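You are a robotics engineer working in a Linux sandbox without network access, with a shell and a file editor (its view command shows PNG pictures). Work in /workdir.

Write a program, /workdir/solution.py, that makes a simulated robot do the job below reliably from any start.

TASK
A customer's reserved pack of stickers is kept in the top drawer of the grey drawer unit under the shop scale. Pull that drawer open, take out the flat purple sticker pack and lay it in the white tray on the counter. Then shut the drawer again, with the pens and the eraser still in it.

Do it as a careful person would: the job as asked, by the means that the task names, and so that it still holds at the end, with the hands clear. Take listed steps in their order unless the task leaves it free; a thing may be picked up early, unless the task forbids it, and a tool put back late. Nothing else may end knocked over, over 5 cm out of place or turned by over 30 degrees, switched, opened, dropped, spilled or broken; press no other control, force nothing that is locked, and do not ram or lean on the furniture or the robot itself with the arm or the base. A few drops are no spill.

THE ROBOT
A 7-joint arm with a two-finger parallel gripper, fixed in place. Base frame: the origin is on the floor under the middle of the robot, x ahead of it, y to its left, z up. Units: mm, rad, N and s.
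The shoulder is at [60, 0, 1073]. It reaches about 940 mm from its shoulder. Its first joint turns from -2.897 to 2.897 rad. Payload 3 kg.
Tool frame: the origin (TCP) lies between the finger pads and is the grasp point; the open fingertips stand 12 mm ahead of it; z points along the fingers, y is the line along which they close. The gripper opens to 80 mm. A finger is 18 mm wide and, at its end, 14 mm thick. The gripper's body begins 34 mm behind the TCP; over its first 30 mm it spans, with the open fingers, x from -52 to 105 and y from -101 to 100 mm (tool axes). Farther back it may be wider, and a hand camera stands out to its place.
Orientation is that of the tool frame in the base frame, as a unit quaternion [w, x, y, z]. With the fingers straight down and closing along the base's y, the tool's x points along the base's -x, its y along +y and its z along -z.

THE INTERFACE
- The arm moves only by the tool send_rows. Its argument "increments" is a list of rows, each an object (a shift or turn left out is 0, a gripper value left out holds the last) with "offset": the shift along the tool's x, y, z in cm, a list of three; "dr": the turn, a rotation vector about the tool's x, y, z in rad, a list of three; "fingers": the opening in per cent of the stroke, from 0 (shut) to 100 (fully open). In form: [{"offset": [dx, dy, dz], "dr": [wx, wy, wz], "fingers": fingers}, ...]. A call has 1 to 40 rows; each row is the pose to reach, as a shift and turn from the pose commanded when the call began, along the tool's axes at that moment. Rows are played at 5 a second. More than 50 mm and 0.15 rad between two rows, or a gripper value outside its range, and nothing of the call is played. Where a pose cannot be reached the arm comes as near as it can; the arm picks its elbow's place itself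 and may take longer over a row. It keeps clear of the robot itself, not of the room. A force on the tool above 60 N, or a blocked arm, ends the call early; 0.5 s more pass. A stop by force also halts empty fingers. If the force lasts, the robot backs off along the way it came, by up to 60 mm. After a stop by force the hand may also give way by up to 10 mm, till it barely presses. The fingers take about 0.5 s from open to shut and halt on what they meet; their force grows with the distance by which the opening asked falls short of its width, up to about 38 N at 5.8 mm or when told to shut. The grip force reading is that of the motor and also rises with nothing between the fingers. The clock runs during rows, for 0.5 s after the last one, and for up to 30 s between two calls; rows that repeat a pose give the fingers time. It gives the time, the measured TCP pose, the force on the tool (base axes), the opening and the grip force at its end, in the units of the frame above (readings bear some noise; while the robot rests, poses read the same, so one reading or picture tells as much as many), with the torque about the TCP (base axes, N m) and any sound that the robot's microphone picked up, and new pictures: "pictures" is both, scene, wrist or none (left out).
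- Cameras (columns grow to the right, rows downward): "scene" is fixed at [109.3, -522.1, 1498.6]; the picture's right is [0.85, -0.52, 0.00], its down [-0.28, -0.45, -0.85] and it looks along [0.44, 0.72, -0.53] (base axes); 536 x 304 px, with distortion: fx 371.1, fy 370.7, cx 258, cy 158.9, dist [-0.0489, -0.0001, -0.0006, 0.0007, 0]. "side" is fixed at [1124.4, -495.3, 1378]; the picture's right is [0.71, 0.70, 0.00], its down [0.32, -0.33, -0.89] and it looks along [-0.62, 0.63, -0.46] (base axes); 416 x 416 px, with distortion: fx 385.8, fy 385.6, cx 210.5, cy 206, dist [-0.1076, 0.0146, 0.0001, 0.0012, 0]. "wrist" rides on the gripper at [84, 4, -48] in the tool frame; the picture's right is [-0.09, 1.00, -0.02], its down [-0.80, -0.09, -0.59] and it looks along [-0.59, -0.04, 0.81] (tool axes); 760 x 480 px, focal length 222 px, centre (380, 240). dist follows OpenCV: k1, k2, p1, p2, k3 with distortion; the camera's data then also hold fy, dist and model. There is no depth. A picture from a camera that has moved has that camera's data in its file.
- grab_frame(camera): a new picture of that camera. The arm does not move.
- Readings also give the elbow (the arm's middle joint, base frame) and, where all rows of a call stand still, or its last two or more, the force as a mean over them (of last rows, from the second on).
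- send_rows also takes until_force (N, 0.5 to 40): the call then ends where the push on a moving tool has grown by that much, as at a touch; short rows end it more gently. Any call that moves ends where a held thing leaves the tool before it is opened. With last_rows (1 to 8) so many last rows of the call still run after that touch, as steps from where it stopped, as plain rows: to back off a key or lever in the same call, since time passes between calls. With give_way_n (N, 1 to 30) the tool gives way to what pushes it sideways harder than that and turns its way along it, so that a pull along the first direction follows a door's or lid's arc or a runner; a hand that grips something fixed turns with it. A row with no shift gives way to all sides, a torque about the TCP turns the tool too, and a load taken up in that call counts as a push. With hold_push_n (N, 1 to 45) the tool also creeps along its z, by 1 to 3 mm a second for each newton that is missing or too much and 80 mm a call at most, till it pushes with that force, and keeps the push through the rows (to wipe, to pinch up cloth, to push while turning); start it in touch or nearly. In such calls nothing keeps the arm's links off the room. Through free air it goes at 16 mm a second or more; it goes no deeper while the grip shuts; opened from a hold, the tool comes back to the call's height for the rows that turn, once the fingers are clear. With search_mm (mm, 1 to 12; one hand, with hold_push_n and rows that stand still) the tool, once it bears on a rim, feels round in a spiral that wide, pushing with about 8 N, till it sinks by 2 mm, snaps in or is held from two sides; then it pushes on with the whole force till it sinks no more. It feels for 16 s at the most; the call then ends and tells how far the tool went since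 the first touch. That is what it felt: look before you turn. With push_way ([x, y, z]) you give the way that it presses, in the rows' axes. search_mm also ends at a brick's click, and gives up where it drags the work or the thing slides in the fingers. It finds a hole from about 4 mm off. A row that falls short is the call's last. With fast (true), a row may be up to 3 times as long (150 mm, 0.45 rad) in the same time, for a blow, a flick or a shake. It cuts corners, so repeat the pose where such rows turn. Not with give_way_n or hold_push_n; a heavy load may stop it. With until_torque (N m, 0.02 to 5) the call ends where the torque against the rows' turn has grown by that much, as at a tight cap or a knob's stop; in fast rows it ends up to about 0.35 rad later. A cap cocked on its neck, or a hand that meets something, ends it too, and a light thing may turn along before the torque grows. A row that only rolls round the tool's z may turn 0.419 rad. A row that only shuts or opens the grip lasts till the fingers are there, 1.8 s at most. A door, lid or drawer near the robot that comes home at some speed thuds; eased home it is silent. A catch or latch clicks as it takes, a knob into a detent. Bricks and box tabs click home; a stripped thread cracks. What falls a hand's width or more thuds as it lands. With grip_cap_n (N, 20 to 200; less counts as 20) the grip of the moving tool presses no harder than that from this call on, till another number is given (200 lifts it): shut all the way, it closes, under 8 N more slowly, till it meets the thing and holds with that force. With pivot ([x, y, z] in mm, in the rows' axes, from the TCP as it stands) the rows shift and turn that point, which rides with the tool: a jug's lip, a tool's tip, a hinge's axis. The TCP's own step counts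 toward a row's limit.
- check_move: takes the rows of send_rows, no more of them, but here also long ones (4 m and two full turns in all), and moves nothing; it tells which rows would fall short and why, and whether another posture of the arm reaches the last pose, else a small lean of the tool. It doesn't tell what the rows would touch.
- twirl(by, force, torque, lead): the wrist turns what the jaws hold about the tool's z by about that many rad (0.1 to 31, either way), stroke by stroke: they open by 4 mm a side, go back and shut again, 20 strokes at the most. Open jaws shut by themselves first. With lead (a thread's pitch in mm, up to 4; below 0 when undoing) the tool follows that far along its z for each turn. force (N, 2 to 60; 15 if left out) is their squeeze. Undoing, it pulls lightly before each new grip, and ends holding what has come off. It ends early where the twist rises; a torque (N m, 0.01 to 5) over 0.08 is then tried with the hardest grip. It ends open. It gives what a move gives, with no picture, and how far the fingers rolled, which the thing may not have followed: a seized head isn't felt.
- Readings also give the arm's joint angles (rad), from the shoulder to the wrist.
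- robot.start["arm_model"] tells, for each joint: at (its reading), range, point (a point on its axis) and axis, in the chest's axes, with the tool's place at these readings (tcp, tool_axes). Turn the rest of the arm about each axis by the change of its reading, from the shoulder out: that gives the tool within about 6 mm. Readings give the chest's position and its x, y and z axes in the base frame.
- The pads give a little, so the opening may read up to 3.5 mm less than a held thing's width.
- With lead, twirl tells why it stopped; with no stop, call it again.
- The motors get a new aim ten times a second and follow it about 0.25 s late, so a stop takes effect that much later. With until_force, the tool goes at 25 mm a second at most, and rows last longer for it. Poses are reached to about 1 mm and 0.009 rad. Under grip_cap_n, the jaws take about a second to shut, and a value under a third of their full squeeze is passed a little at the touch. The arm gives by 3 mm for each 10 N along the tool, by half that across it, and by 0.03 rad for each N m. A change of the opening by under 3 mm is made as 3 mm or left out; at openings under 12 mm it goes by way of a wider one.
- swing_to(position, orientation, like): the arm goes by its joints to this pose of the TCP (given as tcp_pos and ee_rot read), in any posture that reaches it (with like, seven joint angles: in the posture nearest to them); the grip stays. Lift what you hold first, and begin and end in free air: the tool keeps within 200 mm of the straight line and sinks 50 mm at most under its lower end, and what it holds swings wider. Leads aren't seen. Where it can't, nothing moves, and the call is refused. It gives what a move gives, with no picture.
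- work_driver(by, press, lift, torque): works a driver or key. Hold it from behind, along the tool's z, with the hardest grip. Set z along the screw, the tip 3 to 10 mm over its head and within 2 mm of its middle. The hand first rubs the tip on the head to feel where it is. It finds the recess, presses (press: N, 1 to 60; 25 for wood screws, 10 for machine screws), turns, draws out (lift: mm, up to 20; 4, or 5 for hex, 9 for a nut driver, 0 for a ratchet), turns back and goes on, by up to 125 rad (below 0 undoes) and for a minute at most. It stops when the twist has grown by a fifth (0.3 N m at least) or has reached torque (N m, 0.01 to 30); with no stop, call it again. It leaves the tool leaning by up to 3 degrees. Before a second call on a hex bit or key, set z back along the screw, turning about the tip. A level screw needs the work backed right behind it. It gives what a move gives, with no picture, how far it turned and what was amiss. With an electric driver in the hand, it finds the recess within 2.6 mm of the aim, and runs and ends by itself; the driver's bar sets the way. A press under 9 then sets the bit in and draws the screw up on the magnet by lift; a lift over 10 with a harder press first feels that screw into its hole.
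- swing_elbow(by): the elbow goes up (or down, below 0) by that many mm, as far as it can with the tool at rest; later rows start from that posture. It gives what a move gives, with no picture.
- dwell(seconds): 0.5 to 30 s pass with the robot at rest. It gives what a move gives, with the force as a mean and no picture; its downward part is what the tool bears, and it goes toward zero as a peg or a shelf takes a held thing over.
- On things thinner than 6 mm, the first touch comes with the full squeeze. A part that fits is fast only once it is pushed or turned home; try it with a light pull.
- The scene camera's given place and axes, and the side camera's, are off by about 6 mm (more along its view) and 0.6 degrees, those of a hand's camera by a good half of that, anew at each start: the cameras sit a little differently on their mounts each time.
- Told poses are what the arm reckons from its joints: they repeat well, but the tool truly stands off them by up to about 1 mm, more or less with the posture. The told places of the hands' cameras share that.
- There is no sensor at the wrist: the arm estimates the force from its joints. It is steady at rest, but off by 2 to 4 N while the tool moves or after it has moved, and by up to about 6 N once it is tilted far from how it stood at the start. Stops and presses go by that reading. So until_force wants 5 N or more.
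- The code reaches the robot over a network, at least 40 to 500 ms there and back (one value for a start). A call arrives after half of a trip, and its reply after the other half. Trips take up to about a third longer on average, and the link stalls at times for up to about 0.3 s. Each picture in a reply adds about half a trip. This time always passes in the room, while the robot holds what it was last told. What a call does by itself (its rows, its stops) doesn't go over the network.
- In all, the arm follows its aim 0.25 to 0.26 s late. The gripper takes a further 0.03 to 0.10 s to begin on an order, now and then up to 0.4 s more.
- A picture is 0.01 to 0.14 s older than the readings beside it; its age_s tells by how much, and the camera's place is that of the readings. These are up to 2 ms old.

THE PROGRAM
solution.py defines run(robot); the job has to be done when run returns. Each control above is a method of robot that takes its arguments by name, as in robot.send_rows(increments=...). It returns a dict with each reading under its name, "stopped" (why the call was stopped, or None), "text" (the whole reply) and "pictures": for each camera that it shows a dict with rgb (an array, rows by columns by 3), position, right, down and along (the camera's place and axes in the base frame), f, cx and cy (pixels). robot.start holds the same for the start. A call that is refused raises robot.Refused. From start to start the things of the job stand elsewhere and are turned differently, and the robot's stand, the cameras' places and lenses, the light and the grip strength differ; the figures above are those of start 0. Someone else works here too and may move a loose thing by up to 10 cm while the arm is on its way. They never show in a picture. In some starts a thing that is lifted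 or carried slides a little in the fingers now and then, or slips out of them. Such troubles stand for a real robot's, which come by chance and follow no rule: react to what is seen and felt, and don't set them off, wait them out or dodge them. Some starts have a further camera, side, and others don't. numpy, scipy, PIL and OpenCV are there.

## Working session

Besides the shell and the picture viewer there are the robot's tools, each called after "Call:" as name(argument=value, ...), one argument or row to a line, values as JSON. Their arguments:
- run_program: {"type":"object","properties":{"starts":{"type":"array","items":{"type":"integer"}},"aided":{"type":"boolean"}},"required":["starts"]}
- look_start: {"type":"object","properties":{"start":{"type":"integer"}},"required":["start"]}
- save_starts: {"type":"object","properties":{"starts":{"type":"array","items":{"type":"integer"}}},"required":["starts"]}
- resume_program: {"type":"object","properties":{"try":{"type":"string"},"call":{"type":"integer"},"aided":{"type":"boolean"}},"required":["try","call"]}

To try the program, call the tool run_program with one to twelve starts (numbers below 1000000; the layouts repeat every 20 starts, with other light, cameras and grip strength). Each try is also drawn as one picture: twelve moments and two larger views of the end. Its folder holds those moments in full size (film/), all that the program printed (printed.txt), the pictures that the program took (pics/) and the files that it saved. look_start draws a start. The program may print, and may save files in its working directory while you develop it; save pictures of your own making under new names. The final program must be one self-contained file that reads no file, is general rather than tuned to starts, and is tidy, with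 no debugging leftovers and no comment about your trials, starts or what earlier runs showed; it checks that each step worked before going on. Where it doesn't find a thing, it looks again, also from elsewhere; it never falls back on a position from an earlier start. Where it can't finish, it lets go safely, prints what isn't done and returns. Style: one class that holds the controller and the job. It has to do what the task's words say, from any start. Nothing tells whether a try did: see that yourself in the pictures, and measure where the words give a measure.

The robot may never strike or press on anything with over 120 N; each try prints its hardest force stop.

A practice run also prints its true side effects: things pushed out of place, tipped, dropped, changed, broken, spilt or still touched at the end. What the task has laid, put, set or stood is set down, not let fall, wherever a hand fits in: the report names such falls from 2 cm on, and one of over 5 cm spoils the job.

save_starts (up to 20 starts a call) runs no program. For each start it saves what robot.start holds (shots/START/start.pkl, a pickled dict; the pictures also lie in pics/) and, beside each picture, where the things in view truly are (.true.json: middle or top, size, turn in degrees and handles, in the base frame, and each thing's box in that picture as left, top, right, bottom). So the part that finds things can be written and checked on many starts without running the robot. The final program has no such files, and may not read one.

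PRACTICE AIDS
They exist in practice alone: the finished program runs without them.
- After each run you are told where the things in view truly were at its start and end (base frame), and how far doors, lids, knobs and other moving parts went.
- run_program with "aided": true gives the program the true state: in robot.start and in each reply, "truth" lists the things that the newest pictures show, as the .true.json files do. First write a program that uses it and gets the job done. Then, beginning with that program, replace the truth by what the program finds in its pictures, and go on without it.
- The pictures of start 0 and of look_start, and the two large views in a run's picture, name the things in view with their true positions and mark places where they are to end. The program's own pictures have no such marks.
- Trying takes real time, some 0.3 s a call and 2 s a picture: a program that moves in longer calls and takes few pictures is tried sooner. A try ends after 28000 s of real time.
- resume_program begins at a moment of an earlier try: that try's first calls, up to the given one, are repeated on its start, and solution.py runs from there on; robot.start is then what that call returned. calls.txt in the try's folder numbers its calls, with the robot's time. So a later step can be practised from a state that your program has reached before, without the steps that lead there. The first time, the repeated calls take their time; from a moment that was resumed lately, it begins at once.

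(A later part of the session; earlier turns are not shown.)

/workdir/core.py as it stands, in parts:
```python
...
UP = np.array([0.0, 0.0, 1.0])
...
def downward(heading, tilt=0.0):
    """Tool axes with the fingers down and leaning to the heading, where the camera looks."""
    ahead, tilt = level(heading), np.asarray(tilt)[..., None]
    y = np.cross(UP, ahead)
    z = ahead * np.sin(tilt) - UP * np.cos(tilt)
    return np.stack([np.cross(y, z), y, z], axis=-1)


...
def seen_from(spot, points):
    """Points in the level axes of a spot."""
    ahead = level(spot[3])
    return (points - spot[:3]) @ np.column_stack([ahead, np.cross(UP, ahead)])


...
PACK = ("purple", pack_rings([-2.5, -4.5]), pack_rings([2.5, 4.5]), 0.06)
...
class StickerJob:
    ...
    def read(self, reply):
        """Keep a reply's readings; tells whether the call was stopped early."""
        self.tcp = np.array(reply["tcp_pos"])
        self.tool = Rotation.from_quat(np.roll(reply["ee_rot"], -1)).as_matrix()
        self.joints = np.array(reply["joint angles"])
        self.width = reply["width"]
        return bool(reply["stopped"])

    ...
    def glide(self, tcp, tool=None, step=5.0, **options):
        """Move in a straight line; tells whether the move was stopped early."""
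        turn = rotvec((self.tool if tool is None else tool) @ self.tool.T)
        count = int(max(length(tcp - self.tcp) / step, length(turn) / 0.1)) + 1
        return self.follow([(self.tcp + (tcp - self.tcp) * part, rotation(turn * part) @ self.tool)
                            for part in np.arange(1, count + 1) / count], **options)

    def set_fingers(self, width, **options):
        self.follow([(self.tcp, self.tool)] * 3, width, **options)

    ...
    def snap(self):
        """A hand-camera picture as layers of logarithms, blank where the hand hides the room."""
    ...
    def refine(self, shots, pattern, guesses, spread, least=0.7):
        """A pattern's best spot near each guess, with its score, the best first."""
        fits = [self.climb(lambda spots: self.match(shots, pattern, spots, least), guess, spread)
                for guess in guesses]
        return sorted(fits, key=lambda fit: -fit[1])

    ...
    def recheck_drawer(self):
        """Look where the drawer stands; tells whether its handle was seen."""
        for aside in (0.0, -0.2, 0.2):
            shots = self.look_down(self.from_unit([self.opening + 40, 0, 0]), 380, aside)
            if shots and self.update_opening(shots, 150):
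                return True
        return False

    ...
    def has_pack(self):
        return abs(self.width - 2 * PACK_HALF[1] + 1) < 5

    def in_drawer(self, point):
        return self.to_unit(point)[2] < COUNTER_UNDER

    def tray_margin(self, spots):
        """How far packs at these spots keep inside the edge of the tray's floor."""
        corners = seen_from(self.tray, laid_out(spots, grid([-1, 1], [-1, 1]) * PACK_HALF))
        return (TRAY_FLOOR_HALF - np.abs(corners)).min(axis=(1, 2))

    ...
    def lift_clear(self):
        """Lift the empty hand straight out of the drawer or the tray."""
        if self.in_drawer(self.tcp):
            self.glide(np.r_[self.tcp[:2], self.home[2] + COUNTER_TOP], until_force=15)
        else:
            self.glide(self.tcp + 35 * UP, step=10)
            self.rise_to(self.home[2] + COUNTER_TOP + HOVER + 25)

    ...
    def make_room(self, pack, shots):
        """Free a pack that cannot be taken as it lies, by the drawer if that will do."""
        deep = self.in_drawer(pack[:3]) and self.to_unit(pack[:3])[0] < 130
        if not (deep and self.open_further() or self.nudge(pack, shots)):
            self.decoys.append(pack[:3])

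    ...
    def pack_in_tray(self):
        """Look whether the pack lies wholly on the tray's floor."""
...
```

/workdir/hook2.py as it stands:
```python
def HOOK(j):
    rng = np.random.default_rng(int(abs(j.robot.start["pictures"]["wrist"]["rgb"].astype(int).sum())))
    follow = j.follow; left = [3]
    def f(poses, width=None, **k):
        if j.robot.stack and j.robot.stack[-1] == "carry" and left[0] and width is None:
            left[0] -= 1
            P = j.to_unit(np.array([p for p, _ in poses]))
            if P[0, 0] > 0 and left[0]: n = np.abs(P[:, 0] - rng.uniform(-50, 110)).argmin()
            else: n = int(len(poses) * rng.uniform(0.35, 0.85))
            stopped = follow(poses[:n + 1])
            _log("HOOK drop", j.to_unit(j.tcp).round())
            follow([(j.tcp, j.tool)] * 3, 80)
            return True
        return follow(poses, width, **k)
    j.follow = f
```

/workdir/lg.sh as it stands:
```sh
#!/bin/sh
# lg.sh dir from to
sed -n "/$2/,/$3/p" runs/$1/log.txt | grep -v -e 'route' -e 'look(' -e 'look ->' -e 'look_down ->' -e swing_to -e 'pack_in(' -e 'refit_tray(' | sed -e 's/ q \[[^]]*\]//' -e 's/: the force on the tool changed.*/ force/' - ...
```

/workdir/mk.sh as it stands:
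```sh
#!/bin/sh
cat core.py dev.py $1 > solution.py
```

Call:
run_program(
  starts=[26,28,53,55,59,63,64],
  aided=true,
)

```text
start 26: the program ran to its end; ended at 457 s after 226 calls; force stops 0; side effects: none; picture: runs/015_start26/film.png
truly, at the start (base frame, mm): top supply unit drawer middle [786.0, 587.0, 777.0], slid to 0.0 (shut 0.0, open 475.0); weighing tray top [394.0, 787.0, 901.0], turned 41.0 degrees
truly, at the end (base frame, mm): top supply unit drawer middle [786.0, 587.0, 777.0], slid to 0.0 (shut 0.0, open 475.0); sticker pack middle [395.0, 757.0, 909.0], turned -48.0 degrees; weighing tray top [394.0, 788.0, 901.0], turned 41.0 degrees; shop scale tare button middle [771.0, 528.0, 962.0], slid to -0.0 (shut 0.0, open 2.0); shop scale middle [911.0, 596.0, 1108.0], turned -87.0 degrees
truly, parts that move: top supply unit drawer slides from 0 (shut) to 475 (open) mm: 0 at the start, 0 to 446.9 on the way, 0 at the end; shop scale tare button slides from 0 (shut) to 2 (open) mm: -0 at the start, -0 to -0 on the way, -0 at the end; second supply unit drawer slides from 0 (shut) to 475 (open) mm: 0 at the start, 0 to 0 on the way, 0 at the end; third supply unit drawer slides from 0 (shut) to 475 (open) mm: 0 at the start, 0 to 0 on the way, 0 at the end

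start 28: the program ran to its end; ended at 253 s after 127 calls; force stops 0; side effects: none; picture: runs/015_start28/film.png
truly, at the start (base frame, mm): top supply unit drawer middle [723.0, 555.0, 774.0], slid to 0.0 (shut 0.0, open 475.0); weighing tray top [293.0, 784.0, 898.0], turned -74.0 degrees
truly, at the end (base frame, mm): top supply unit drawer middle [723.0, 555.0, 774.0], slid to 0.0 (shut 0.0, open 475.0); sticker pack middle [276.0, 765.0, 906.0], turned -164.0 degrees; weighing tray top [293.0, 785.0, 898.0], turned -74.0 degrees; shop scale tare button middle [872.0, 419.0, 960.0], slid to -0.0 (shut 0.0, open 2.0); shop scale middle [856.0, 574.0, 1105.0], turned -17.0 degrees
truly, parts that move: top supply unit drawer slides from 0 (shut) to 475 (open) mm: 0 at the start, 0 to 391.1 on the way, 0 at the end; shop scale tare button slides from 0 (shut) to 2 (open) mm: -0 at the start, -0 to -0 on the way, -0 at the end; second supply unit drawer slides from 0 (shut) to 475 (open) mm: 0 at the start, 0 to 0 on the way, 0 at the end; third supply unit drawer slides from 0 (shut) to 475 (open) mm: 0 at the start, 0 to 0 on the way, 0 at the end

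start 53: the program ran to its end; ended at 393 s after 177 calls; force stops 0; side effects: bag stickers was dropped, not set down; picture: runs/015_start53/film.png
truly, at the start (base frame, mm): top supply unit drawer middle [465.0, 776.0, 786.0], slid to 88.2 (shut 0.0, open 475.0); sticker pack middle [439.0, 797.0, 774.0], turned 104.0 degrees; weighing tray top [104.0, 788.0, 910.0], turned 23.0 degrees
truly, at the end (base frame, mm): top supply unit drawer middle [470.0, 864.0, 786.0], slid to 0.0 (shut 0.0, open 475.0); sticker pack middle [103.0, 770.0, 918.0], turned 114.0 degrees; weighing tray top [98.0, 792.0, 910.0], turned 23.0 degrees; shop scale tare button middle [592.0, 786.0, 971.0], slid to -0.0 (shut 0.0, open 2.0); shop scale middle [560.0, 938.0, 1117.0], turned -11.0 degrees
truly, parts that move: top supply unit drawer slides from 0 (shut) to 475 (open) mm: 88.2 at the start, 0 to 432.8 on the way, 0 at the end; shop scale tare button slides from 0 (shut) to 2 (open) mm: -0 at the start, -0 to -0 on the way, -0 at the end; second supply unit drawer slides from 0 (shut) to 475 (open) mm: 0 at the start, 0 to 0 on the way, 0 at the end; third supply unit drawer slides from 0 (shut) to 475 (open) mm: 0 at the start, 0 to 0 on the way, 0 at the end

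start 55: the program ran to its end; ended at 383 s after 191 calls; force stops 0; side effects: bag stickers was dropped, not set down; picture: runs/015_start55/film.png
truly, at the start (base frame, mm): top supply unit drawer middle [377.0, 860.0, 785.0], slid to 0.0 (shut 0.0, open 475.0); weighing tray top [-48.0, 697.0, 909.0], turned 3.0 degrees; weighing tray middle [-48.0, 697.0, 915.0], turned 3.0 degrees
truly, at the end (base frame, mm): top supply unit drawer middle [377.0, 860.0, 785.0], slid to 0.0 (shut 0.0, open 475.0); sticker pack middle [-55.0, 685.0, 917.0], turned -87.0 degrees; weighing tray top [-48.0, 699.0, 909.0], turned 3.0 degrees; shop scale tare button middle [468.0, 798.0, 970.0], slid to -0.0 (shut 0.0, open 2.0); shop scale middle [450.0, 953.0, 1116.0], turned -16.0 degrees
truly, parts that move: top supply unit drawer slides from 0 (shut) to 475 (open) mm: 0 at the start, 0 to 386.9 on the way, 0 at the end; shop scale tare button slides from 0 (shut) to 2 (open) mm: -0 at the start, -0 to -0 on the way, -0 at the end; second supply unit drawer slides from 0 (shut) to 475 (open) mm: 0 at the start, 0 to 0 on the way, 0 at the end; third supply unit drawer slides from 0 (shut) to 475 (open) mm: 0 at the start, 0 to 0 on the way, 0 at the end

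start 59: the program ran to its end; ended at 266 s after 133 calls; force stops 0; side effects: bag stickers was dropped, not set down; picture: runs/015_start59/film.png
truly, at the start (base frame, mm): top supply unit drawer middle [579.0, 817.0, 779.0], slid to 0.0 (shut 0.0, open 475.0); weighing tray top [291.0, 716.0, 903.0], turned -152.0 degrees
truly, at the end (base frame, mm): top supply unit drawer middle [579.0, 817.0, 779.0], slid to 0.0 (shut 0.0, open 475.0); sticker pack middle [300.0, 702.0, 911.0], turned 118.0 degrees; weighing tray top [291.0, 716.0, 903.0], turned -152.0 degrees; weighing tray middle [291.0, 716.0, 909.0], turned -152.0 degrees; shop scale tare button middle [785.0, 806.0, 964.0], slid to -0.0 (shut 0.0, open 2.0)
truly, parts that move: top supply unit drawer slides from 0 (shut) to 475 (open) mm: 0 at the start, 0 to 473.6 on the way, 0 at the end; shop scale tare button slides from 0 (shut) to 2 (open) mm: -0 at the start, -0 to -0 on the way, -0 at the end; second supply unit drawer slides from 0 (shut) to 475 (open) mm: 0 at the start, 0 to 0 on the way, 0 at the end; third supply unit drawer slides from 0 (shut) to 475 (open) mm: 0 at the start, 0 to 0 on the way, 0 at the end

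start 63: the program ran to its end; ended at 1063 s after 391 calls; force stops 0; side effects: weigh tray was pushed out of place; picture: runs/015_start63/film.png
truly, at the start (base frame, mm): top supply unit drawer middle [876.0, 482.0, 779.0], slid to 0.0 (shut 0.0, open 475.0); weighing tray top [552.0, 664.0, 903.0], turned 147.0 degrees
truly, at the end (base frame, mm): top supply unit drawer middle [876.0, 482.0, 779.0], slid to -0.0 (shut 0.0, open 475.0); sticker pack middle [562.0, 722.0, 911.0], turned 58.0 degrees; weighing tray top [553.0, 728.0, 903.0], turned 142.0 degrees; shop scale tare button middle [890.0, 396.0, 965.0], slid to -0.0 (shut 0.0, open 2.0); shop scale middle [1004.0, 502.0, 1110.0], turned -70.0 degrees
truly, parts that move: top supply unit drawer slides from 0 (shut) to 475 (open) mm: 0 at the start, 0 to 445.3 on the way, -0 at the end; shop scale tare button slides from 0 (shut) to 2 (open) mm: -0 at the start, -0 to -0 on the way, -0 at the end; second supply unit drawer slides from 0 (shut) to 475 (open) mm: 0 at the start, 0 to 0 on the way, 0 at the end; third supply unit drawer slides from 0 (shut) to 475 (open) mm: 0 at the start, 0 to 0 on the way, 0 at the end
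Not done: laying the sticker pack in the tray (the sticker pack kept getting away).

start 64: the program ran to its end; ended at 563 s after 225 calls; force stops 0; side effects: bag stickers was dropped, not set down; picture: runs/015_start64/film.png
truly, at the start (base frame, mm): top supply unit drawer middle [811.0, 392.0, 776.0], slid to 83.9 (shut 0.0, open 475.0); sticker pack middle [744.0, 459.0, 764.0], turned 123.0 degrees; weighing tray top [388.0, 840.0, 900.0], turned 123.0 degrees; weighing tray middle [388.0, 840.0, 906.0], turned 123.0 degrees
truly, at the end (base frame, mm): 
truly, parts that move: top supply unit drawer slides from 0 (shut) to 475 (open) mm: 83.9 at the start, 83.9 to 475 on the way, 474.9 at the end; shop scale tare button slides from 0 (shut) to 2 (open) mm: -0 at the start, -0 to -0 on the way, -0 at the end; second supply unit drawer slides from 0 (shut) to 475 (open) mm: 0 at the start, 0 to 0 on the way, 0 at the end; third supply unit drawer slides from 0 (shut) to 475 (open) mm: 0 at the start, 0 to 0 on the way, 0 at the end; supply cupboard door turns from 0 (shut) to 108 (open) degrees: 0 at the start, 0 to 0 on the way, 0 at the end
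```

```bash
cd /workdir && python ev.py '015*' | sed 's/ p[0-9.]* / /g; s/ p[0-9.]* / /g; s/HOOK drop/DROP/g; s/  */ /g' | cut -c1-1500; cat runs/015_start64/printed.txt
```

```text
015_start26 g.77 g.94 F p.87@292,111,-29 A low0.91[0.2 0.7] w58.8 [-20.00,-0.36] DROP [ 88. -54. 162.] <thud> F p.87@129,-31,-29 A low0.70[-0.5 1.3] w35.1 None F p.87@136,-28,-29 A low0.78[-0.1 -2.8] w36.3 None F p.87@145,-27,-29 NUDGE F p.95@165,-25,-29 A low0.91[-4.3 0. ] w0.0 None F p.95@165,-24,-29 A low0.90[-2.4 -1. ] w0.0 None F p.95@165,-24,-29 NUDGE F p.94@207,-10,-29 A low0.87[-5. 0.2] w58.8 [25.00,0.00] DROP [ -25. -132. 163.] F p.62@-31,-149,113 A low0.82[-9.5 2.4] w59.4 [40.00,0.12] DROP [ -42. -267. 163.] F p.95@-78,-260,113 A None F p.96@-78,-260,113 A None F p.96@-79,-260,113 NUDGE F p.89@-76,-218,113 A low0.84[-2.6 -1. ] w59.1 [-32.50,-0.12] t1.00 V p.90@-109,-403,112 <click> home 
015_start28 g.74 g.93 F p.88@187,-73,-29 A low0.89[-1.6 -0.4] w58.7 [2.50,0.00] DROP [ 10. -109. 164.] <thud> F p.88@204,-46,-29 A low0.90[-0.4 -0.7] w58.9 [-17.50,0.00] DROP [ -40. -155. 163.] F p.82@-20,-147,113 A low0.86[-0.5 -0.5] w58.9 [5.00,0.00] DROP [-100. -459. 162.] F A low0.82[-0.3 0.7] w58.9 [12.50,0.00] t0.85 V p.91@-112,-475,112 <click> home 
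015_start53 g.35 g.87 F p.85@166,-30,-29 A low0.85[-0.5 0.2] w58.9 [-10.00,0.00] SLIP[165.5 -21.5 46.2] F p.85@166,-30,-29 A low0.81[-4. 0.7] w58.9 [2.50,0.00] DROP [ 87. -66. 163.] <thud> F p.90@97,-68,-29 OPEN_FURTHER NUDGE F p.89@135,-48,-29 A low0.79[-3.2 0.3] w58.9 [2.50,0.00] DROP [100. -60. 163.] <thud> F p.89@99,-65,-29 A low0.81[-3.1 0.7] w58.9 [-20.00,-0.12] DROP [ -93. -281. 164.] F p.71@-108,-281,113 NUDGE F p.57@-114,-317,113 A low0.79[ 0. -0.5] w59.1 [-2.50,0.00] SLIP[-117.2 -318.3 163.2] F p.60@-110,-317,113 A low0.83[2.8 1.5] w58.9 [-40.00,0.12] t1.00 V p.72@-126,-360,112 <click> home 
015_start55 REFUSED REFUSED REFUSED REFUSED g.66 g.85 F p.89@202,-55,-29 A low0.91[-0.4 -0.1] w58.8 [-17.50,0.00] SLIP[190.6 -65.5 70.6] F p.90@205,-60,-29 A low0.89[-0.3 -0.1] w58.8 [-25.00,0.00] DROP [ 70. -87. 163.] <thud> F p.92@87,-71,-29 A low0.89[0.2 1. ] None F p.92@87,-71,-29 A low0.91[0. 0.4] None F p.92@87,-71,-29 OPEN_FURTHER NUDGE F p.90@128,-56,-29 A low0.95[-1.8 -0. ] w58.8 [-20.00,0.00] DROP [ 56. -85. 163.] <thud> F p.92@144,-179,-29 NUDGE F p.91@146,-135,-29 A low0.89[-0.4 0.3] w58.8 [5.00,0.00] DROP [ -42. -158. 162.] F p.97@-38,-166,113 A low0.90[-0.1 0.4] w58.8 [5.00,0.00] t1.00 V p.85@-99,-443,112 <click> home 
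015_start59 g.37 g.89 F p.77@251,89,-29 A low0.81[-1.7 1. ] w58.9 [-17.50,0.00] DROP [ 92. -43. 162.] <thud> F p.79@96,-53,-29 A low0.87[-2.1 0. ] w57.6 [20.00,0.00] DROP [ 81. -75. 163.] <thud> F p.84@73,-56,-29 OPEN_FURTHER F p.86@103,-56,-29 A low0.87[-3.8 0. ] w58.9 [-20.00,0.00] DROP [ -18. -124. 161.] F p.88@-18,-108,113 A low0.87[-3.3 0.7] w58.9 [-25.00,0.00] t1.00 V p.83@-140,-286,111 <click> home 
015_start63 g.72 g.91 F p.92@224,-136,-29 A low0.91[-0.5 0.4] w59.0 [25.00,0.00] DROP [ 10. -109. 163.] F p.93@118,-66,-29 A low0.94[ 1.4 -0.5] w58.8 [5.00,0.00] DROP [ 44. -91. 163.] F p.00@84,-90,-29 A low0.84[-0.5 -1.4] w58.8 [20.00,0.12] DROP [ -80. -293. 163.] F p.87@-93,-315,113 NUDGE F NUDGE F NUDGE F NUDGE F NUDGE F NUDGE F NUDGE F NUDGE F NUDGE F NUDGE F NUDGE F NUDGE F NUDGE F NUDGE F NUDGE F NUDGE F NUDGE F NUDGE F NUDGE F NUDGE F NUDGE F NUDGE <click> home Not done: laying the sticker pack in the tray (the sticker pack kept getting away).
015_start64 g.62 g.91 F p.71@210,-92,-29 A low0.81[-0.7 0.5] w58.8 [-25.00,-0.24] SLIP[185.2 -93.2 114.2] <thud> F p.75@210,-88,-29 A low0.05[ -8. -11.4] None F p.83 A low0.86[-0.7 0.9] w58.8 [-40.00,-0.24] DROP [ 71. -97. 164.] <thud> F p.78@98,-53,-29 A low0.40[1.1 4.6] None F p.78@98,-53,-29 A low0.45[4.1 4.4] None F p.78@98,-53,-29 OPEN_FURTHER F p.80@124,-53,-29 A low0.38[2. 4.1] None F p.79@124,-53,-29 A low0.67[-0.7 -0.3] w59.8 [-17.50,-0.24] DROP [ -21. -125. 164.] F p.95@19,-127,-29 OPEN_FURTHER NUDGE F p.95@47,-107,-29 OPEN_FURTHER NUDGE F p.93@86,-84,-29 OPEN_FURTHER NUDGE F p.95@127,-79,-29 A low0.86[-0.2 -0.9] w59.2 [-25.00,-0.24] DROP [ -58. -228. 163.] F p.57@-76,-216,113 A low0.94[-1.5 -0.6] w59.0 [-40.00,-0.24] t0.91 V p.73@-98,-538,112 <click> home 
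```

```bash
cd /workdir && ./lg.sh 015_start64 '^shut_drawer' '^xxx' | head -50; echo; awk '/HOOK drop \[ -80/{f=1} f' runs/015_start63/log.txt > /tmp/l.txt; grep -v -e 'route' -e 'look(' -e 'look ->' -e 'look_down' -e swing_to -e 'pack_in(' -e 'refit_tray(' -e snap -e update_op /tmp/l.txt | sed -e 's/ q \[[^]]*\]//' -e 's/: the force on the tool changed.*/ force/' -e "s/'push_way[^]]*\]//" -e 's/  */ /g' | cut -c1-170 | head -62
```

```text
shut_drawer()
 plan_slide(handle,0.00) -> [0.00,[[712.46 249.23 793.1 ],arr(3, 3)],arr(30, 7)] 
 slide_drawer(handle,0.00)
 plan_slide(handle,0.00) -> [0.00,[[712.46 249.23 793.1 ],arr(3, 3)],arr(30, 7)] 
 take_hold(handle,[[712.46 249.23 793.1 ],arr(3, 3)],arr(30, 7))
 #208 rows 3 t=509 u [ 64. -512.8 407.4] w 50.0 F [0.8, -1.1, 0.5] 
 #213 rows 9 {'until_force': 10} t=523 u [467.2 52. -0.2] w 50.0 F [0.1, 1.4, 0.5] 
 #214 rows 3 {'grip_cap_n': 200, 'give_way_n': 4} t=525 u [467.3 52.1 -0.5] w 11.6 F [0.1, 1.2, 0.6] 
 take_hold -> True 
 shift_drawer(20.00,40)
 #215 rows 30 {'until_force': 40, 'give_way_n': 8} t=532 u [317.8 51.9 -0.8] w 11.6 F [1.4, 0.3, -1.6] 
 #216 rows 30 {'until_force': 40, 'give_way_n': 8} t=539 u [168.4 51.6 -0.8] w 11.6 F [1.1, -1.9, -4.1] 
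 #217 rows 30 {'until_force': 40, 'give_way_n': 8} t=546 u [19.7 51.6 -0.8] w 11.6 F [0.6, 1.7, -1.4] 
 shift_drawer -> False opening 20.4
 push_home()
 shift_drawer(-25,12)
 #218 rows 10 {'until_force': 12, 'give_way_n': 8} t=548 u [-7.7 51.4 -0.9] w 11.6 F [-2.1, 0.8, -1.6] STOP stopped in row 8 force
 shift_drawer -> True opening -7.0
 push_home -> None 
 let_go()
 #219 rows 3 t=550 u [-7.6 51.3 -0.9] w 49.6 F [0.3, 1.8, -1.5] 
 #220 rows 5 t=552 u [35.7 51.3 8.9] w 49.6 F [0.7, 1.6, -1.2] 
 #221 rows 3 t=554 u [35.7 51.3 8.7] w 79.6 F [0.8, 1.6, -1.4] 
 let_go -> None 
 slide_drawer -> True opening -7.0
 recheck_drawer()
 look_down([652.83 268.46 793.58],380,0.00)
 #225 snap 56 
 update_opening([shot],150) -> True opening -7.0 TRUE now 474.9 home [-6. 1. -0.6] yaw -0.0
 recheck_drawer -> True 
shut_drawer -> None 

HOOK drop [ -80. -293. 163.]
 #83 send_rows 3 t=176 u [ -79.7 -292.9 163.1] w 79.8 F [1.6, -0.2, 0.9] 
 #84 dwell {'seconds': 0.5} t=177 u [ -79.7 -292.9 163.1] w 79.8 F [1.6, -0.2, 1.0] 
 carry -> False (0.0s)
place -> False (0.0s)
let_go()
 #85 send_rows 3 t=179 u [ -79.7 -292.9 163.1] w 79.8 F [1.6, -0.3, 0.9] 
 #86 send_rows 4 t=180 u [ -79.8 -293. 198.4] w 79.8 F [0.6, -1.7, 0.3] 
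 #87 send_rows 4 t=182 u [ -64.8 -291.3 257.8] w 79.8 F [0.6, 0.2, 1.2] 
let_go -> None (0.0s)
find_pack()
 search purple 0.87 0.86 0.60
 pack_in -> [[547.73 596.88 909.78 5.82],0.87] (0.4s) u[ -93. -315. 113.] ERR [ 2.6 -8.7] dz -2 yaw -178.5
 search light 1.00 0.76 0.57
 refit_tray -> True (0.2s) ERR [-1.8 -2.7] yaw -0.6
 search purple 0.93 0.93 0.63
 pack_in -> [[548.51 591.08 909.78 5.77],0.93] (0.4s) u[ -90. -310. 113.] ERR [-0.8 -3.9] dz -2 yaw 178.8
find_pack -> [[548.51 591.08 909.78 5.77],[shot]] (1.3s)
plan_grasp([548.51 591.08 909.78 5.77]) -> None (0.0s)
nudge([548.51 591.08 909.78 5.77],[shot])
 #93 send_rows 3 t=198 u [ -84.5 -327.6 258. ] w 0.0 F [1.0, 0.7, 1.3] 
 #94 send_rows 22 {'until_force': 8} t=203 u [ -84.7 -326.8 153.6] w 0.0 F [0.2, 0.0, 1.1] 
 #95 send_rows 16 {'until_force': 5} t=207 u [ -85.1 -328. 119.8] w 0.0 F [-0.5, -0.2, 0.9] STOP stopped in row 16 force
 #96 send_rows 10 {'hold_push_n': 6, } t=210 u [-115.7 -359.3 119.7] w 0.0 F [-1.0, -2.3, 5.4] 
 #97 send_rows 4 t=211 u [-116. -360.3 152.1] w 0.0 F [0.3, -0.2, 1.2] 
 #98 send_rows 7 t=213 u [ -57.6 -350.4 259.1] w 0.0 F [0.9, 0.4, 0.4] 
 #99 send_rows 3 t=215 u [ -57.7 -350.6 259.6] w 79.8 F [-0.3, 1.4, 1.7] 
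nudge -> True (1.1s)
find_pack()
 search purple 0.23 0.22 0.21
 pack_in -> [[566.77 693.38 909.78 5.8 ],0.23] (0.4s) u[-175. -370. 113.] ERR [ 1.2 12. ] dz -2 yaw -176.7
 search light 1.00 1.00 0.45
 refit_tray -> True (0.2s) ERR [ 2.6 -2.7] yaw 0.8
 search purple 0.92 0.92 0.66
 pack_in -> [[578.43 707.49 909.78 5.73],0.92] (0.4s) u[-193. -372. 113.] ERR [-1.5 -6.1] dz -2 yaw 179.1
find_pack -> [[578.43 707.49 909.78 5.73],[shot]] (1.4s)
plan_grasp([578.43 707.49 909.78 5.73]) -> None (0.0s)
nudge([578.43 707.49 909.78 5.73],[shot])
 #105 send_rows 3 t=235 u [-156.3 -419. 260.1] w 0.0 F [0.9, 1.1, -0.4] 
 #106 send_rows 21 {'until_force': 8} t=240 u [-156.7 -418.2 156.1] w 0.0 F [0.6, 1.2, 2.9] 
 #107 send_rows 16 {'until_force': 5} t=243 u [-157.6 -418.3 136.1] w 0.0 F [0.3, 0.6, 2.7] STOP stopped in row 12 force
 #108 send_rows 6 {'hold_push_n': 6, } t=245 u [-139.1 -435.2 136.3] w 0.0 F [1.3, 1.8, 6.0] 
 #109 send_rows 4 t=246 u [-139.1 -435.6 168.4] w 0.0 F [-0.3, 0.1, 1.7] 
 #110 send_rows 7 t=248 u [ -45. -411.7 259. ] w 0.0 F [0.6, 1.4, 1.5] 
 #111 send_rows 3 t=250 u [ -45.1 -411.9 258.8] w 80.0 F [0.6, 1.5, 1.2] 
nudge -> True (1.1s)
find_pack()
 search purple 0.26 0.21 0.21
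 pack_in -> [[622.99 714.74 909.78 1.12],0.26] (0.4s) u[-230. -346. 113.] ERR [-54. -42.4] dz -2 yaw -85.6
 search light 1.00 0.66 0.53
 refit_tray -> True (0.2s) ERR [ 2.4 -4.4] yaw 0.3
 search purple 0.92 0.92 0.67
 pack_in -> [[559.38 710.59 909.78 5.73],0.92] (0.4s) u[-182. -388. 113.] ERR [-1. -7.] dz -2 yaw 178.4
find_pack -> [[559.38 710.59 909.78 5.73],[shot]] (1.2s)
plan_grasp([559.38 710.59 909.78 5.73]) -> None (0.0s)
nudge([559.38 710.59 909.78 5.73],[shot])
 #117 send_rows 3 t=271 u [-153.4 -400.3 259.8] w 0.0 F [0.2, -0.4, 1.3] 
 #118 send_rows 21 {'until_force': 8} t=276 u [-153.1 -400.2 156.1] w 0.0 F [-0.4, 0.8, 3.7] 
 #119 send_rows 16 {'until_force': 5} t=279 u [-153.1 -400.3 136.3] w 0.0 F [-0.1, 0.7, 3.1] STOP stopped in row 12 force
 #120 send_rows 6 {'hold_push_n': 6, } t=281 u [-128.4 -400.5 135.6] w 0.0 F [1.8, 1.5, 3.7] 
 #121 send_rows 4 t=282 u [-127.8 -400.2 168.8] w 0.0 F [-0.4, -0.2, 1.0] 
 #122 send_rows 6 t=284 u [ -51.2 -384.3 258.7] w 0.0 F [1.1, 0.7, 2.2] 
```

View /workdir/runs/015_start64/film.png

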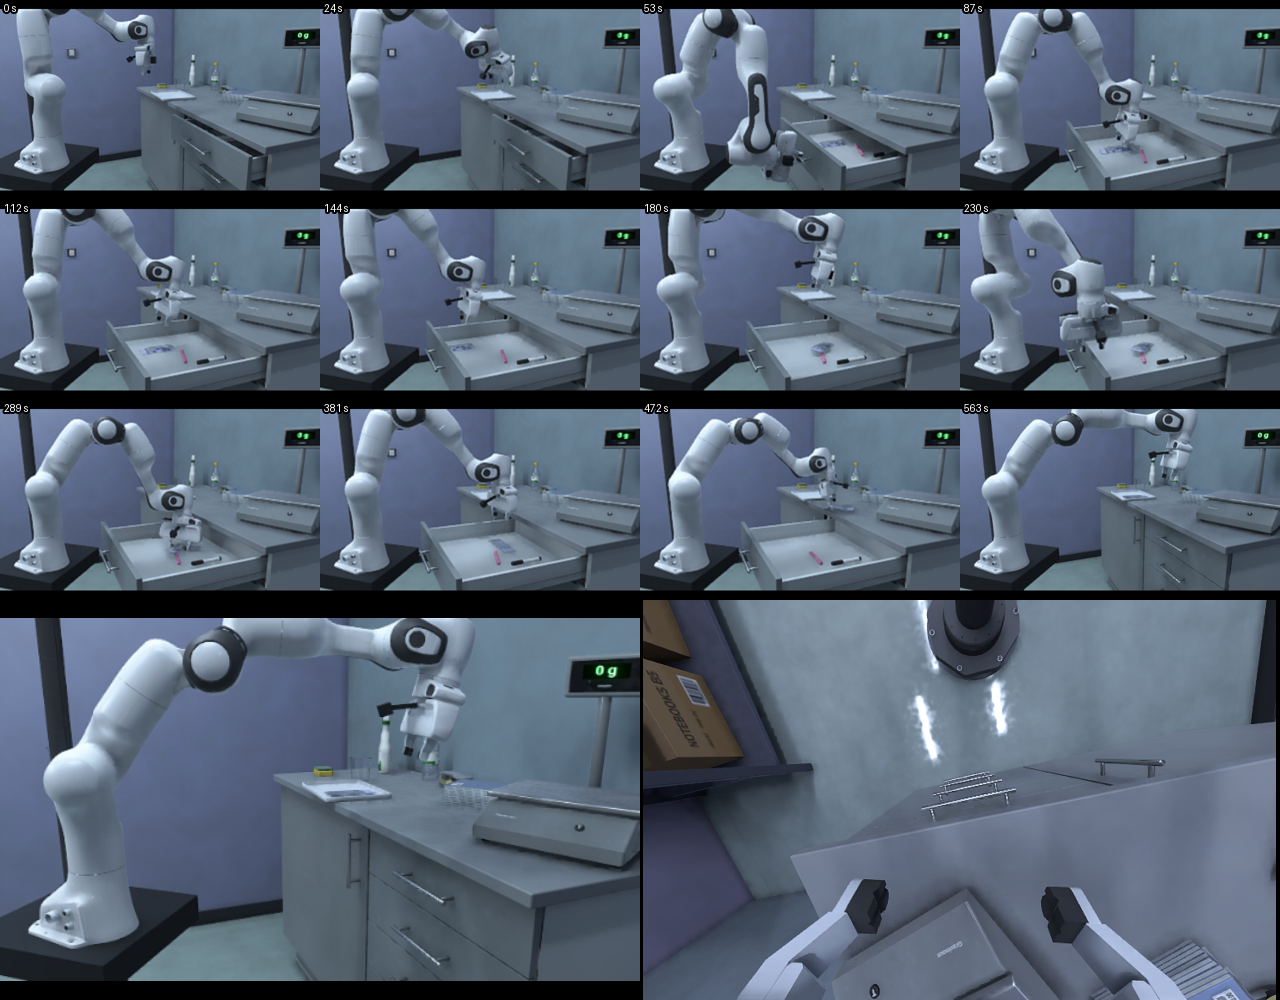

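```bash
cd /workdir && ls runs/015_start64; python ev.py '0[01]*' 2>/dev/null | grep -o '^[0-9]*_start[0-9]*\|SLIP\[[^]]*\] <thud>\|SLIP\[[^]]*\]' | awk '/start/{s=$0;next}{print s,$0}' | head -60; for d in runs/00[5-9]* runs/01[0-3]*; do [ -f $d/log.txt ] && grep -H "left the tool" $d/log.txt | sed -e 's/log.txt.* u / /' -e 's/ F .*left the tool[^h]*/ /' | cut -c1-120; done
```

```text
calls.txt
film
film.png
log.txt
pics
printed.txt
shots.pkl
solution.py
runs/007_start1/ [-113.5 -547.3  192.2] w 41.0 he commanded pose is now the measured one
runs/008_start13/ [162.6 -17.2 117.4] w 27.2 he commanded pose is now the measured one heard: thud
runs/008_start13/ [229.   50.8 133.5] w 35.2 he commanded pose is now the measured one heard: thud
runs/008_start17/ [202.7 -49.9  44.6] w 47.6 he commanded pose is now the measured one
runs/009_start1/ [272.5 114.7 165. ] w 47.9 he commanded pose is now the measured one heard: thud
runs/009_start1/ [263.1  96.6 163.7] w 45.2 he commanded pose is now the measured one heard: thud
runs/009_start12/ [234.4 -15.5  86.5] w 46.8 he commanded pose is now the measured one
runs/009_start16/ [  28.4 -139.1  162.1] w 0.0 he commanded pose is now the measured one heard: thud
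runs/009_start16/ [ -33.5 -212.   162.5] w 7.3 he commanded pose is now the measured one
runs/009_start19/ [233.6 104.4  45.7] w 46.9 he commanded pose is now the measured one
runs/009_start19/ [135.1 -13.5 165.2] w 42.8 he commanded pose is now the measured one heard: thud
runs/010_start23/ [ -40.2 -327.7  189.4] w 31.4 he commanded pose is now the measured one
runs/010_start25/ [-119.1 -395.7  159.9] w 35.4 he commanded pose is now the measured one
runs/010_start25/ [ -77.7 -215.3  162.8] w 42.1 he commanded pose is now the measured one
runs/010_start25/ [ -82.6 -219.2  162.7] w 47.4 he commanded pose is now the measured one
runs/011_start26/ [231.4  59.3 163.4] w 0.0 he commanded pose is now the measured one heard: thud
runs/011_start28/ [ -12.5 -165.7  162.1] w 0.0 he commanded pose is now the measured one
runs/011_start31/ [238.4 -52.2 101.4] w 49.8 he commanded pose is now the measured one heard: thud
runs/011_start31/ [ 107.6 -141.2  103.8] w 46.8 he commanded pose is now the measured one
runs/012_start49/ [124.7 -68.5  63.7] w 30.8 he commanded pose is now the measured one
runs/013_start37/ [197.5 -52.   48.4] w 47.9 he commanded pose is now the measured one
runs/013_start42/ [163.2 147.6 129.3] w 42.0 he commanded pose is now the measured one heard: thud
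runs/013_start48/ [ -97.  -426.4  161.1] w 37.4 he commanded pose is now the measured one
```

```bash
cd /workdir && cat > ed.py <<'E'
class Ed:
    def __init__(s,f='core.py'): s.f=f;s.s=open(f).read()
    def rep(s,a,b,n=1):
        assert s.s.count(a)==n,(a,s.s.count(a));s.s=s.s.replace(a,b)
    def between(s,a,b,new):
        i=s.s.index(a);k=s.s.index(b,i);s.s=s.s[:i]+new+s.s[k:]
    def save(s): open(s.f,'w').write(s.s)
E
python - <<'E'
from ed import Ed
e=Ed()
e.rep('''    def touch_down(self, tcp):''','''    def close_in(self, spot, tilt, pack):
        """Sink to just above a spot; tells whether the pack still lies where it was seen."""
        self.glide(spot[:3] + 30 * UP, downward(spot[3], tilt), until_force=8)
        seen, score = self.refine([self.snap()], PACK, [pack], (4, 4, 0, 0.04), least=0.4)[0]
        in_place = (np.abs(seen_from(pack, seen[:3])) < (18, 8)).all()
        return in_place and score > max(0.3, 0.5 - 0.07 * len(self.misses))

    def touch_down(self, tcp):''')
e.between('''        self.set_fingers(0)
        self.glide(plan[0]''','''    def make_room(''','''        self.set_fingers(0)
        if self.close_in(*plan, pack):
            lowest = -11 if self.in_drawer(pack[:3]) else -5
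            if lowest < self.touch_down(plan[0][:3]) < 25:
                self.glide(self.tcp + stroke, hold_push_n=6, push_way=(-UP @ self.tool).tolist())
        else:
            self.misses.append(plan[0])
        self.lift_clear()
        self.set_fingers(80)
        if self.in_drawer(pack[:3]):
            self.recheck_drawer()
        return True

''')
e.rep('''tells if they got to it."""''','''tells if it was in reach."""''')
e.between('''        leeway = min(len(self.misses), 4)''','''        self.misses.append(spot)
''','''        leeway = min(7 + 4 * len(self.misses), 23)    # the pack may rest on something
        if self.close_in(spot, tilt, pack) and self.touch_down(spot[:3]) < leeway:
            self.glide(self.tcp + 1.5 * UP)
            self.set_fingers(0, grip_cap_n=22)
            if self.has_pack():
                self.holding, self.misses = "pack", []
                return lead, tilt
            self.set_fingers(80)
''')
e.rep('''                patience = len(self.misses) + 2
''','''                if self.tray_margin(pack[None])[0] > -10 and self.pack_in_tray():
                    return
                patience = len(self.misses) + 2
''')
e.save()
E
./mk.sh hook2.py && python -c "import solution"; cat > evs.sh <<'E'
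python ev.py "$1" | sed 's/ p[0-9.]* / /g; s/ p[0-9.]* / /g; s/HOOK drop/DROP/g; s/  */ /g; s/ \[-*[0-9.]*,-*[0-9.]*\]//g; s/\(low0\.[789].\)\[[^]]*\]/\1/g; s/low0/l/g; s/REFUSED/R/g; s/ 16[0-9]\.\]/]/g' | cut -c1-${2:-900}
E
chmod +x evs.sh
```

```text
(no output)
```

Call:
run_program(
  starts=[63,47,51,52,54,56,57,58,60,61],
  aided=true,
)

```text
start 63: the program ran to its end; ended at 579 s after 243 calls; force stops 0; side effects: highlighter was pushed out of place; bag stickers was dropped, not set down; picture: runs/016_start63/film.png
truly, at the start (base frame, mm): top supply unit drawer middle [876.0, 482.0, 779.0], slid to 0.0 (shut 0.0, open 475.0); weighing tray top [552.0, 664.0, 903.0], turned 147.0 degrees
truly, at the end (base frame, mm): top supply unit drawer middle [876.0, 482.0, 779.0], slid to 0.0 (shut 0.0, open 475.0); sticker pack middle [506.0, 644.0, 911.0], turned -123.0 degrees; weighing tray top [552.0, 664.0, 903.0], turned 147.0 degrees; shop scale tare button middle [890.0, 396.0, 965.0], slid to -0.0 (shut 0.0, open 2.0); shop scale middle [1004.0, 502.0, 1110.0], turned -70.0 degrees; weighing tray middle [552.0, 664.0, 909.0], turned 147.0 degrees
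truly, parts that move: top supply unit drawer slides from 0 (shut) to 475 (open) mm: 0 at the start, 0 to 468.7 on the way, 0 at the end; shop scale tare button slides from 0 (shut) to 2 (open) mm: -0 at the start, -0 to -0 on the way, -0 at the end; second supply unit drawer slides from 0 (shut) to 475 (open) mm: 0 at the start, 0 to 0 on the way, 0 at the end; third supply unit drawer slides from 0 (shut) to 475 (open) mm: 0 at the start, 0 to 0 on the way, 0 at the end

start 47: the program ran to its end; ended at 261 s after 135 calls; force stops 0; side effects: none; picture: runs/016_start47/film.png
truly, at the start (base frame, mm): top supply unit drawer middle [829.0, -394.0, 780.0], slid to 0.0 (shut 0.0, open 475.0); weighing tray top [700.0, 34.0, 904.0], turned -99.0 degrees
truly, at the end (base frame, mm): top supply unit drawer middle [829.0, -394.0, 780.0], slid to 0.0 (shut 0.0, open 475.0); sticker pack middle [702.0, 34.0, 912.0], turned -174.0 degrees; weighing tray top [701.0, 34.0, 904.0], turned -99.0 degrees; shop scale middle [918.0, -466.0, 1111.0], turned -61.0 degrees
truly, parts that move: top supply unit drawer slides from 0 (shut) to 475 (open) mm: 0 at the start, 0 to 445.3 on the way, 0 at the end; shop scale tare button slides from 0 (shut) to 2 (open) mm: -0 at the start, -0 to -0 on the way, -0 at the end; second supply unit drawer slides from 0 (shut) to 475 (open) mm: 0 at the start, 0 to 0 on the way, 0 at the end; third supply unit drawer slides from 0 (shut) to 475 (open) mm: 0 at the start, 0 to 0 on the way, 0 at the end

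start 51: the program ran to its end; ended at 380 s after 155 calls; force stops 0; side effects: none; picture: runs/016_start51/film.png
truly, at the start (base frame, mm): top supply unit drawer middle [895.0, 380.0, 786.0], slid to 27.4 (shut 0.0, open 475.0); weighing tray top [579.0, 599.0, 910.0], turned 114.0 degrees
truly, at the end (base frame, mm): top supply unit drawer middle [916.0, 397.0, 786.0], slid to 0.0 (shut 0.0, open 475.0); sticker pack middle [568.0, 597.0, 918.0], turned 25.0 degrees; weighing tray top [579.0, 599.0, 910.0], turned 114.0 degrees; shop scale tare button middle [951.0, 266.0, 971.0], slid to -0.0 (shut 0.0, open 2.0); shop scale middle [1033.0, 397.0, 1117.0], turned -55.0 degrees
truly, parts that move: top supply unit drawer slides from 0 (shut) to 475 (open) mm: 27.4 at the start, 0 to 467.1 on the way, 0 at the end; shop scale tare button slides from 0 (shut) to 2 (open) mm: -0 at the start, -0 to -0 on the way, -0 at the end; second supply unit drawer slides from 0 (shut) to 475 (open) mm: 0 at the start, 0 to 0 on the way, 0 at the end; third supply unit drawer slides from 0 (shut) to 475 (open) mm: 0 at the start, 0 to 0 on the way, 0 at the end

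start 52: the program ran to its end; ended at 415 s after 192 calls; force stops 0; side effects: none; picture: runs/016_start52/film.png
truly, at the start (base frame, mm): top supply unit drawer middle [617.0, 674.0, 770.0], slid to 0.0 (shut 0.0, open 475.0); weighing tray top [255.0, 587.0, 894.0], turned 154.0 degrees; weighing tray middle [255.0, 587.0, 900.0], turned 154.0 degrees
truly, at the end (base frame, mm): top supply unit drawer middle [617.0, 674.0, 770.0], slid to 0.0 (shut 0.0, open 475.0); sticker pack middle [245.0, 583.0, 902.0], turned -116.0 degrees; weighing tray top [255.0, 587.0, 894.0], turned 154.0 degrees; shop scale tare button middle [767.0, 625.0, 955.0], slid to -0.0 (shut 0.0, open 2.0); shop scale middle [705.0, 768.0, 1101.0], turned 1.0 degrees; weighing tray middle [255.0, 587.0, 900.0], turned 154.0 degrees
truly, parts that move: top supply unit drawer slides from 0 (shut) to 475 (open) mm: 0 at the start, 0 to 470.1 on the way, 0 at the end; shop scale tare button slides from 0 (shut) to 2 (open) mm: -0 at the start, -0 to -0 on the way, -0 at the end; second supply unit drawer slides from 0 (shut) to 475 (open) mm: 0 at the start, 0 to 0 on the way, 0 at the end; third supply unit drawer slides from 0 (shut) to 475 (open) mm: 0 at the start, 0 to 0 on the way, 0 at the end

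start 54: the program ran to its end; ended at 378 s after 169 calls; force stops 0; side effects: bag stickers was dropped, not set down; picture: runs/016_start54/film.png
truly, at the start (base frame, mm): top supply unit drawer middle [968.0, 94.0, 772.0], slid to 91.7 (shut 0.0, open 475.0); sticker pack middle [882.0, 57.0, 761.0], turned -11.0 degrees; weighing tray top [615.0, 508.0, 896.0], turned -153.0 degrees
truly, at the end (base frame, mm): top supply unit drawer middle [1040.0, 151.0, 772.0], slid to 0.0 (shut 0.0, open 475.0); sticker pack middle [606.0, 511.0, 904.0], turned 116.0 degrees; weighing tray top [615.0, 508.0, 896.0], turned -153.0 degrees; shop scale tare button middle [1087.0, 24.0, 958.0], slid to -0.0 (shut 0.0, open 2.0)
truly, parts that move: top supply unit drawer slides from 0 (shut) to 475 (open) mm: 91.7 at the start, -0 to 468.5 on the way, 0 at the end; shop scale tare button slides from 0 (shut) to 2 (open) mm: -0 at the start, -0 to -0 on the way, -0 at the end; second supply unit drawer slides from 0 (shut) to 475 (open) mm: 0 at the start, 0 to 0 on the way, 0 at the end; supply cupboard door turns from 0 (shut) to 108 (open) degrees: 0 at the start, 0 to 0 on the way, 0 at the end; third supply unit drawer slides from 0 (shut) to 475 (open) mm: 0 at the start, 0 to 0 on the way, 0 at the end

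start 56: the program ran to its end; ended at 305 s after 152 calls; force stops 0; side effects: none; picture: runs/016_start56/film.png
truly, at the start (base frame, mm): top supply unit drawer middle [511.0, 615.0, 774.0], slid to 43.0 (shut 0.0, open 475.0); weighing tray top [47.0, 550.0, 898.0], turned -160.0 degrees
truly, at the end (base frame, mm): top supply unit drawer middle [510.0, 657.0, 774.0], slid to 0.0 (shut 0.0, open 475.0); sticker pack middle [46.0, 557.0, 906.0], turned -70.0 degrees; weighing tray top [48.0, 548.0, 898.0], turned -160.0 degrees; shop scale tare button middle [718.0, 683.0, 959.0], slid to -0.0 (shut 0.0, open 2.0); shop scale middle [576.0, 745.0, 1105.0], turned 44.0 degrees
truly, parts that move: top supply unit drawer slides from 0 (shut) to 475 (open) mm: 43 at the start, -0 to 444.1 on the way, 0 at the end; shop scale tare button slides from 0 (shut) to 2 (open) mm: -0 at the start, -0 to -0 on the way, -0 at the end; second supply unit drawer slides from 0 (shut) to 475 (open) mm: 0 at the start, 0 to 0 on the way, 0 at the end; third supply unit drawer slides from 0 (shut) to 475 (open) mm: 0 at the start, 0 to 0 on the way, 0 at the end

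start 57: the program ran to its end; ended at 343 s after 164 calls; force stops 0; side effects: bag stickers was dropped, not set down; picture: runs/016_start57/film.png
truly, at the start (base frame, mm): top supply unit drawer middle [526.0, 796.0, 775.0], slid to 50.6 (shut 0.0, open 475.0); sticker pack middle [482.0, 793.0, 763.0], turned 68.0 degrees; weighing tray top [122.0, 790.0, 899.0], turned 84.0 degrees
truly, at the end (base frame, mm): top supply unit drawer middle [528.0, 847.0, 775.0], slid to 0.0 (shut 0.0, open 475.0); sticker pack middle [113.0, 790.0, 907.0], turned -6.0 degrees; weighing tray top [122.0, 790.0, 899.0], turned 84.0 degrees; shop scale tare button middle [706.0, 816.0, 960.0], slid to -0.0 (shut 0.0, open 2.0)
truly, parts that move: top supply unit drawer slides from 0 (shut) to 475 (open) mm: 50.6 at the start, 0 to 468.6 on the way, 0 at the end; shop scale tare button slides from 0 (shut) to 2 (open) mm: -0 at the start, -0 to -0 on the way, -0 at the end; second supply unit drawer slides from 0 (shut) to 475 (open) mm: 0 at the start, 0 to 0 on the way, 0 at the end; third supply unit drawer slides from 0 (shut) to 475 (open) mm: 0 at the start, 0 to 0 on the way, 0 at the end

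start 58: the program ran to its end; ended at 339 s after 171 calls; force stops 0; side effects: none; picture: runs/016_start58/film.png
truly, at the start (base frame, mm): top supply unit drawer middle [572.0, 736.0, 770.0], slid to 40.7 (shut 0.0, open 475.0); sticker pack middle [433.0, 659.0, 758.0], turned 44.0 degrees; weighing tray top [112.0, 687.0, 894.0], turned 93.0 degrees
truly, at the end (base frame, mm): top supply unit drawer middle [573.0, 777.0, 770.0], slid to 0.0 (shut 0.0, open 475.0); sticker pack middle [123.0, 683.0, 902.0], turned -178.0 degrees; weighing tray top [112.0, 687.0, 894.0], turned 93.0 degrees; shop scale tare button middle [698.0, 728.0, 955.0], slid to -0.0 (shut 0.0, open 2.0); shop scale middle [654.0, 877.0, 1101.0], turned -6.0 degrees
truly, parts that move: top supply unit drawer slides from 0 (shut) to 475 (open) mm: 40.7 at the start, -0 to 472.2 on the way, 0 at the end; shop scale tare button slides from 0 (shut) to 2 (open) mm: -0 at the start, -0 to -0 on the way, -0 at the end; second supply unit drawer slides from 0 (shut) to 475 (open) mm: 0 at the start, 0 to 0 on the way, 0 at the end; third supply unit drawer slides from 0 (shut) to 475 (open) mm: 0 at the start, 0 to 0 on the way, 0 at the end

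start 60: the program ran to its end; ended at 347 s after 148 calls; force stops 0; side effects: none; picture: runs/016_start60/film.png
truly, at the start (base frame, mm): top supply unit drawer middle [929.0, 222.0, 782.0], slid to 94.7 (shut 0.0, open 475.0); sticker pack middle [874.0, 176.0, 771.0], turned -97.0 degrees; weighing tray top [628.0, 549.0, 906.0], turned 119.0 degrees
truly, at the end (base frame, mm): top supply unit drawer middle [997.0, 288.0, 782.0], slid to 0.0 (shut 0.0, open 475.0); sticker pack middle [617.0, 544.0, 914.0], turned 29.0 degrees; weighing tray top [628.0, 549.0, 906.0], turned 119.0 degrees; shop scale tare button middle [1049.0, 143.0, 968.0], slid to -0.0 (shut 0.0, open 2.0)
truly, parts that move: top supply unit drawer slides from 0 (shut) to 475 (open) mm: 94.7 at the start, -0 to 475 on the way, 0 at the end; shop scale tare button slides from 0 (shut) to 2 (open) mm: -0 at the start, -0 to -0 on the way, -0 at the end; second supply unit drawer slides from 0 (shut) to 475 (open) mm: 0 at the start, 0 to 0 on the way, 0 at the end; third supply unit drawer slides from 0 (shut) to 475 (open) mm: 0 at the start, 0 to 0 on the way, 0 at the end

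start 61: the program ran to its end; ended at 826 s after 352 calls; force stops 0; side effects: sticker pack was let fall 4 cm into its place; picture: runs/016_start61/film.png
truly, at the start (base frame, mm): top supply unit drawer middle [553.0, 751.0, 773.0], slid to 88.8 (shut 0.0, open 475.0); sticker pack middle [624.0, 654.0, 761.0], turned 119.0 degrees; weighing tray top [9.0, 774.0, 897.0], turned 100.0 degrees
truly, at the end (base frame, mm): top supply unit drawer middle [555.0, 839.0, 773.0], slid to -0.0 (shut 0.0, open 475.0); sticker pack middle [168.0, 716.0, 901.0], turned -175.0 degrees; weighing tray top [9.0, 774.0, 897.0], turned 100.0 degrees; shop scale tare button middle [584.0, 785.0, 958.0], slid to -0.0 (shut 0.0, open 2.0)
truly, parts that move: top supply unit drawer slides from 0 (shut) to 475 (open) mm: 88.8 at the start, -0 to 470.3 on the way, -0 at the end; shop scale tare button slides from 0 (shut) to 2 (open) mm: -0 at the start, -0 to -0 on the way, -0 at the end; second supply unit drawer slides from 0 (shut) to 475 (open) mm: 0 at the start, 0 to 0 on the way, 0 at the end; third supply unit drawer slides from 0 (shut) to 475 (open) mm: 0 at the start, 0 to 0 on the way, 0 at the end
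Not done: laying the sticker pack in the tray (the sticker pack kept getting away).
```

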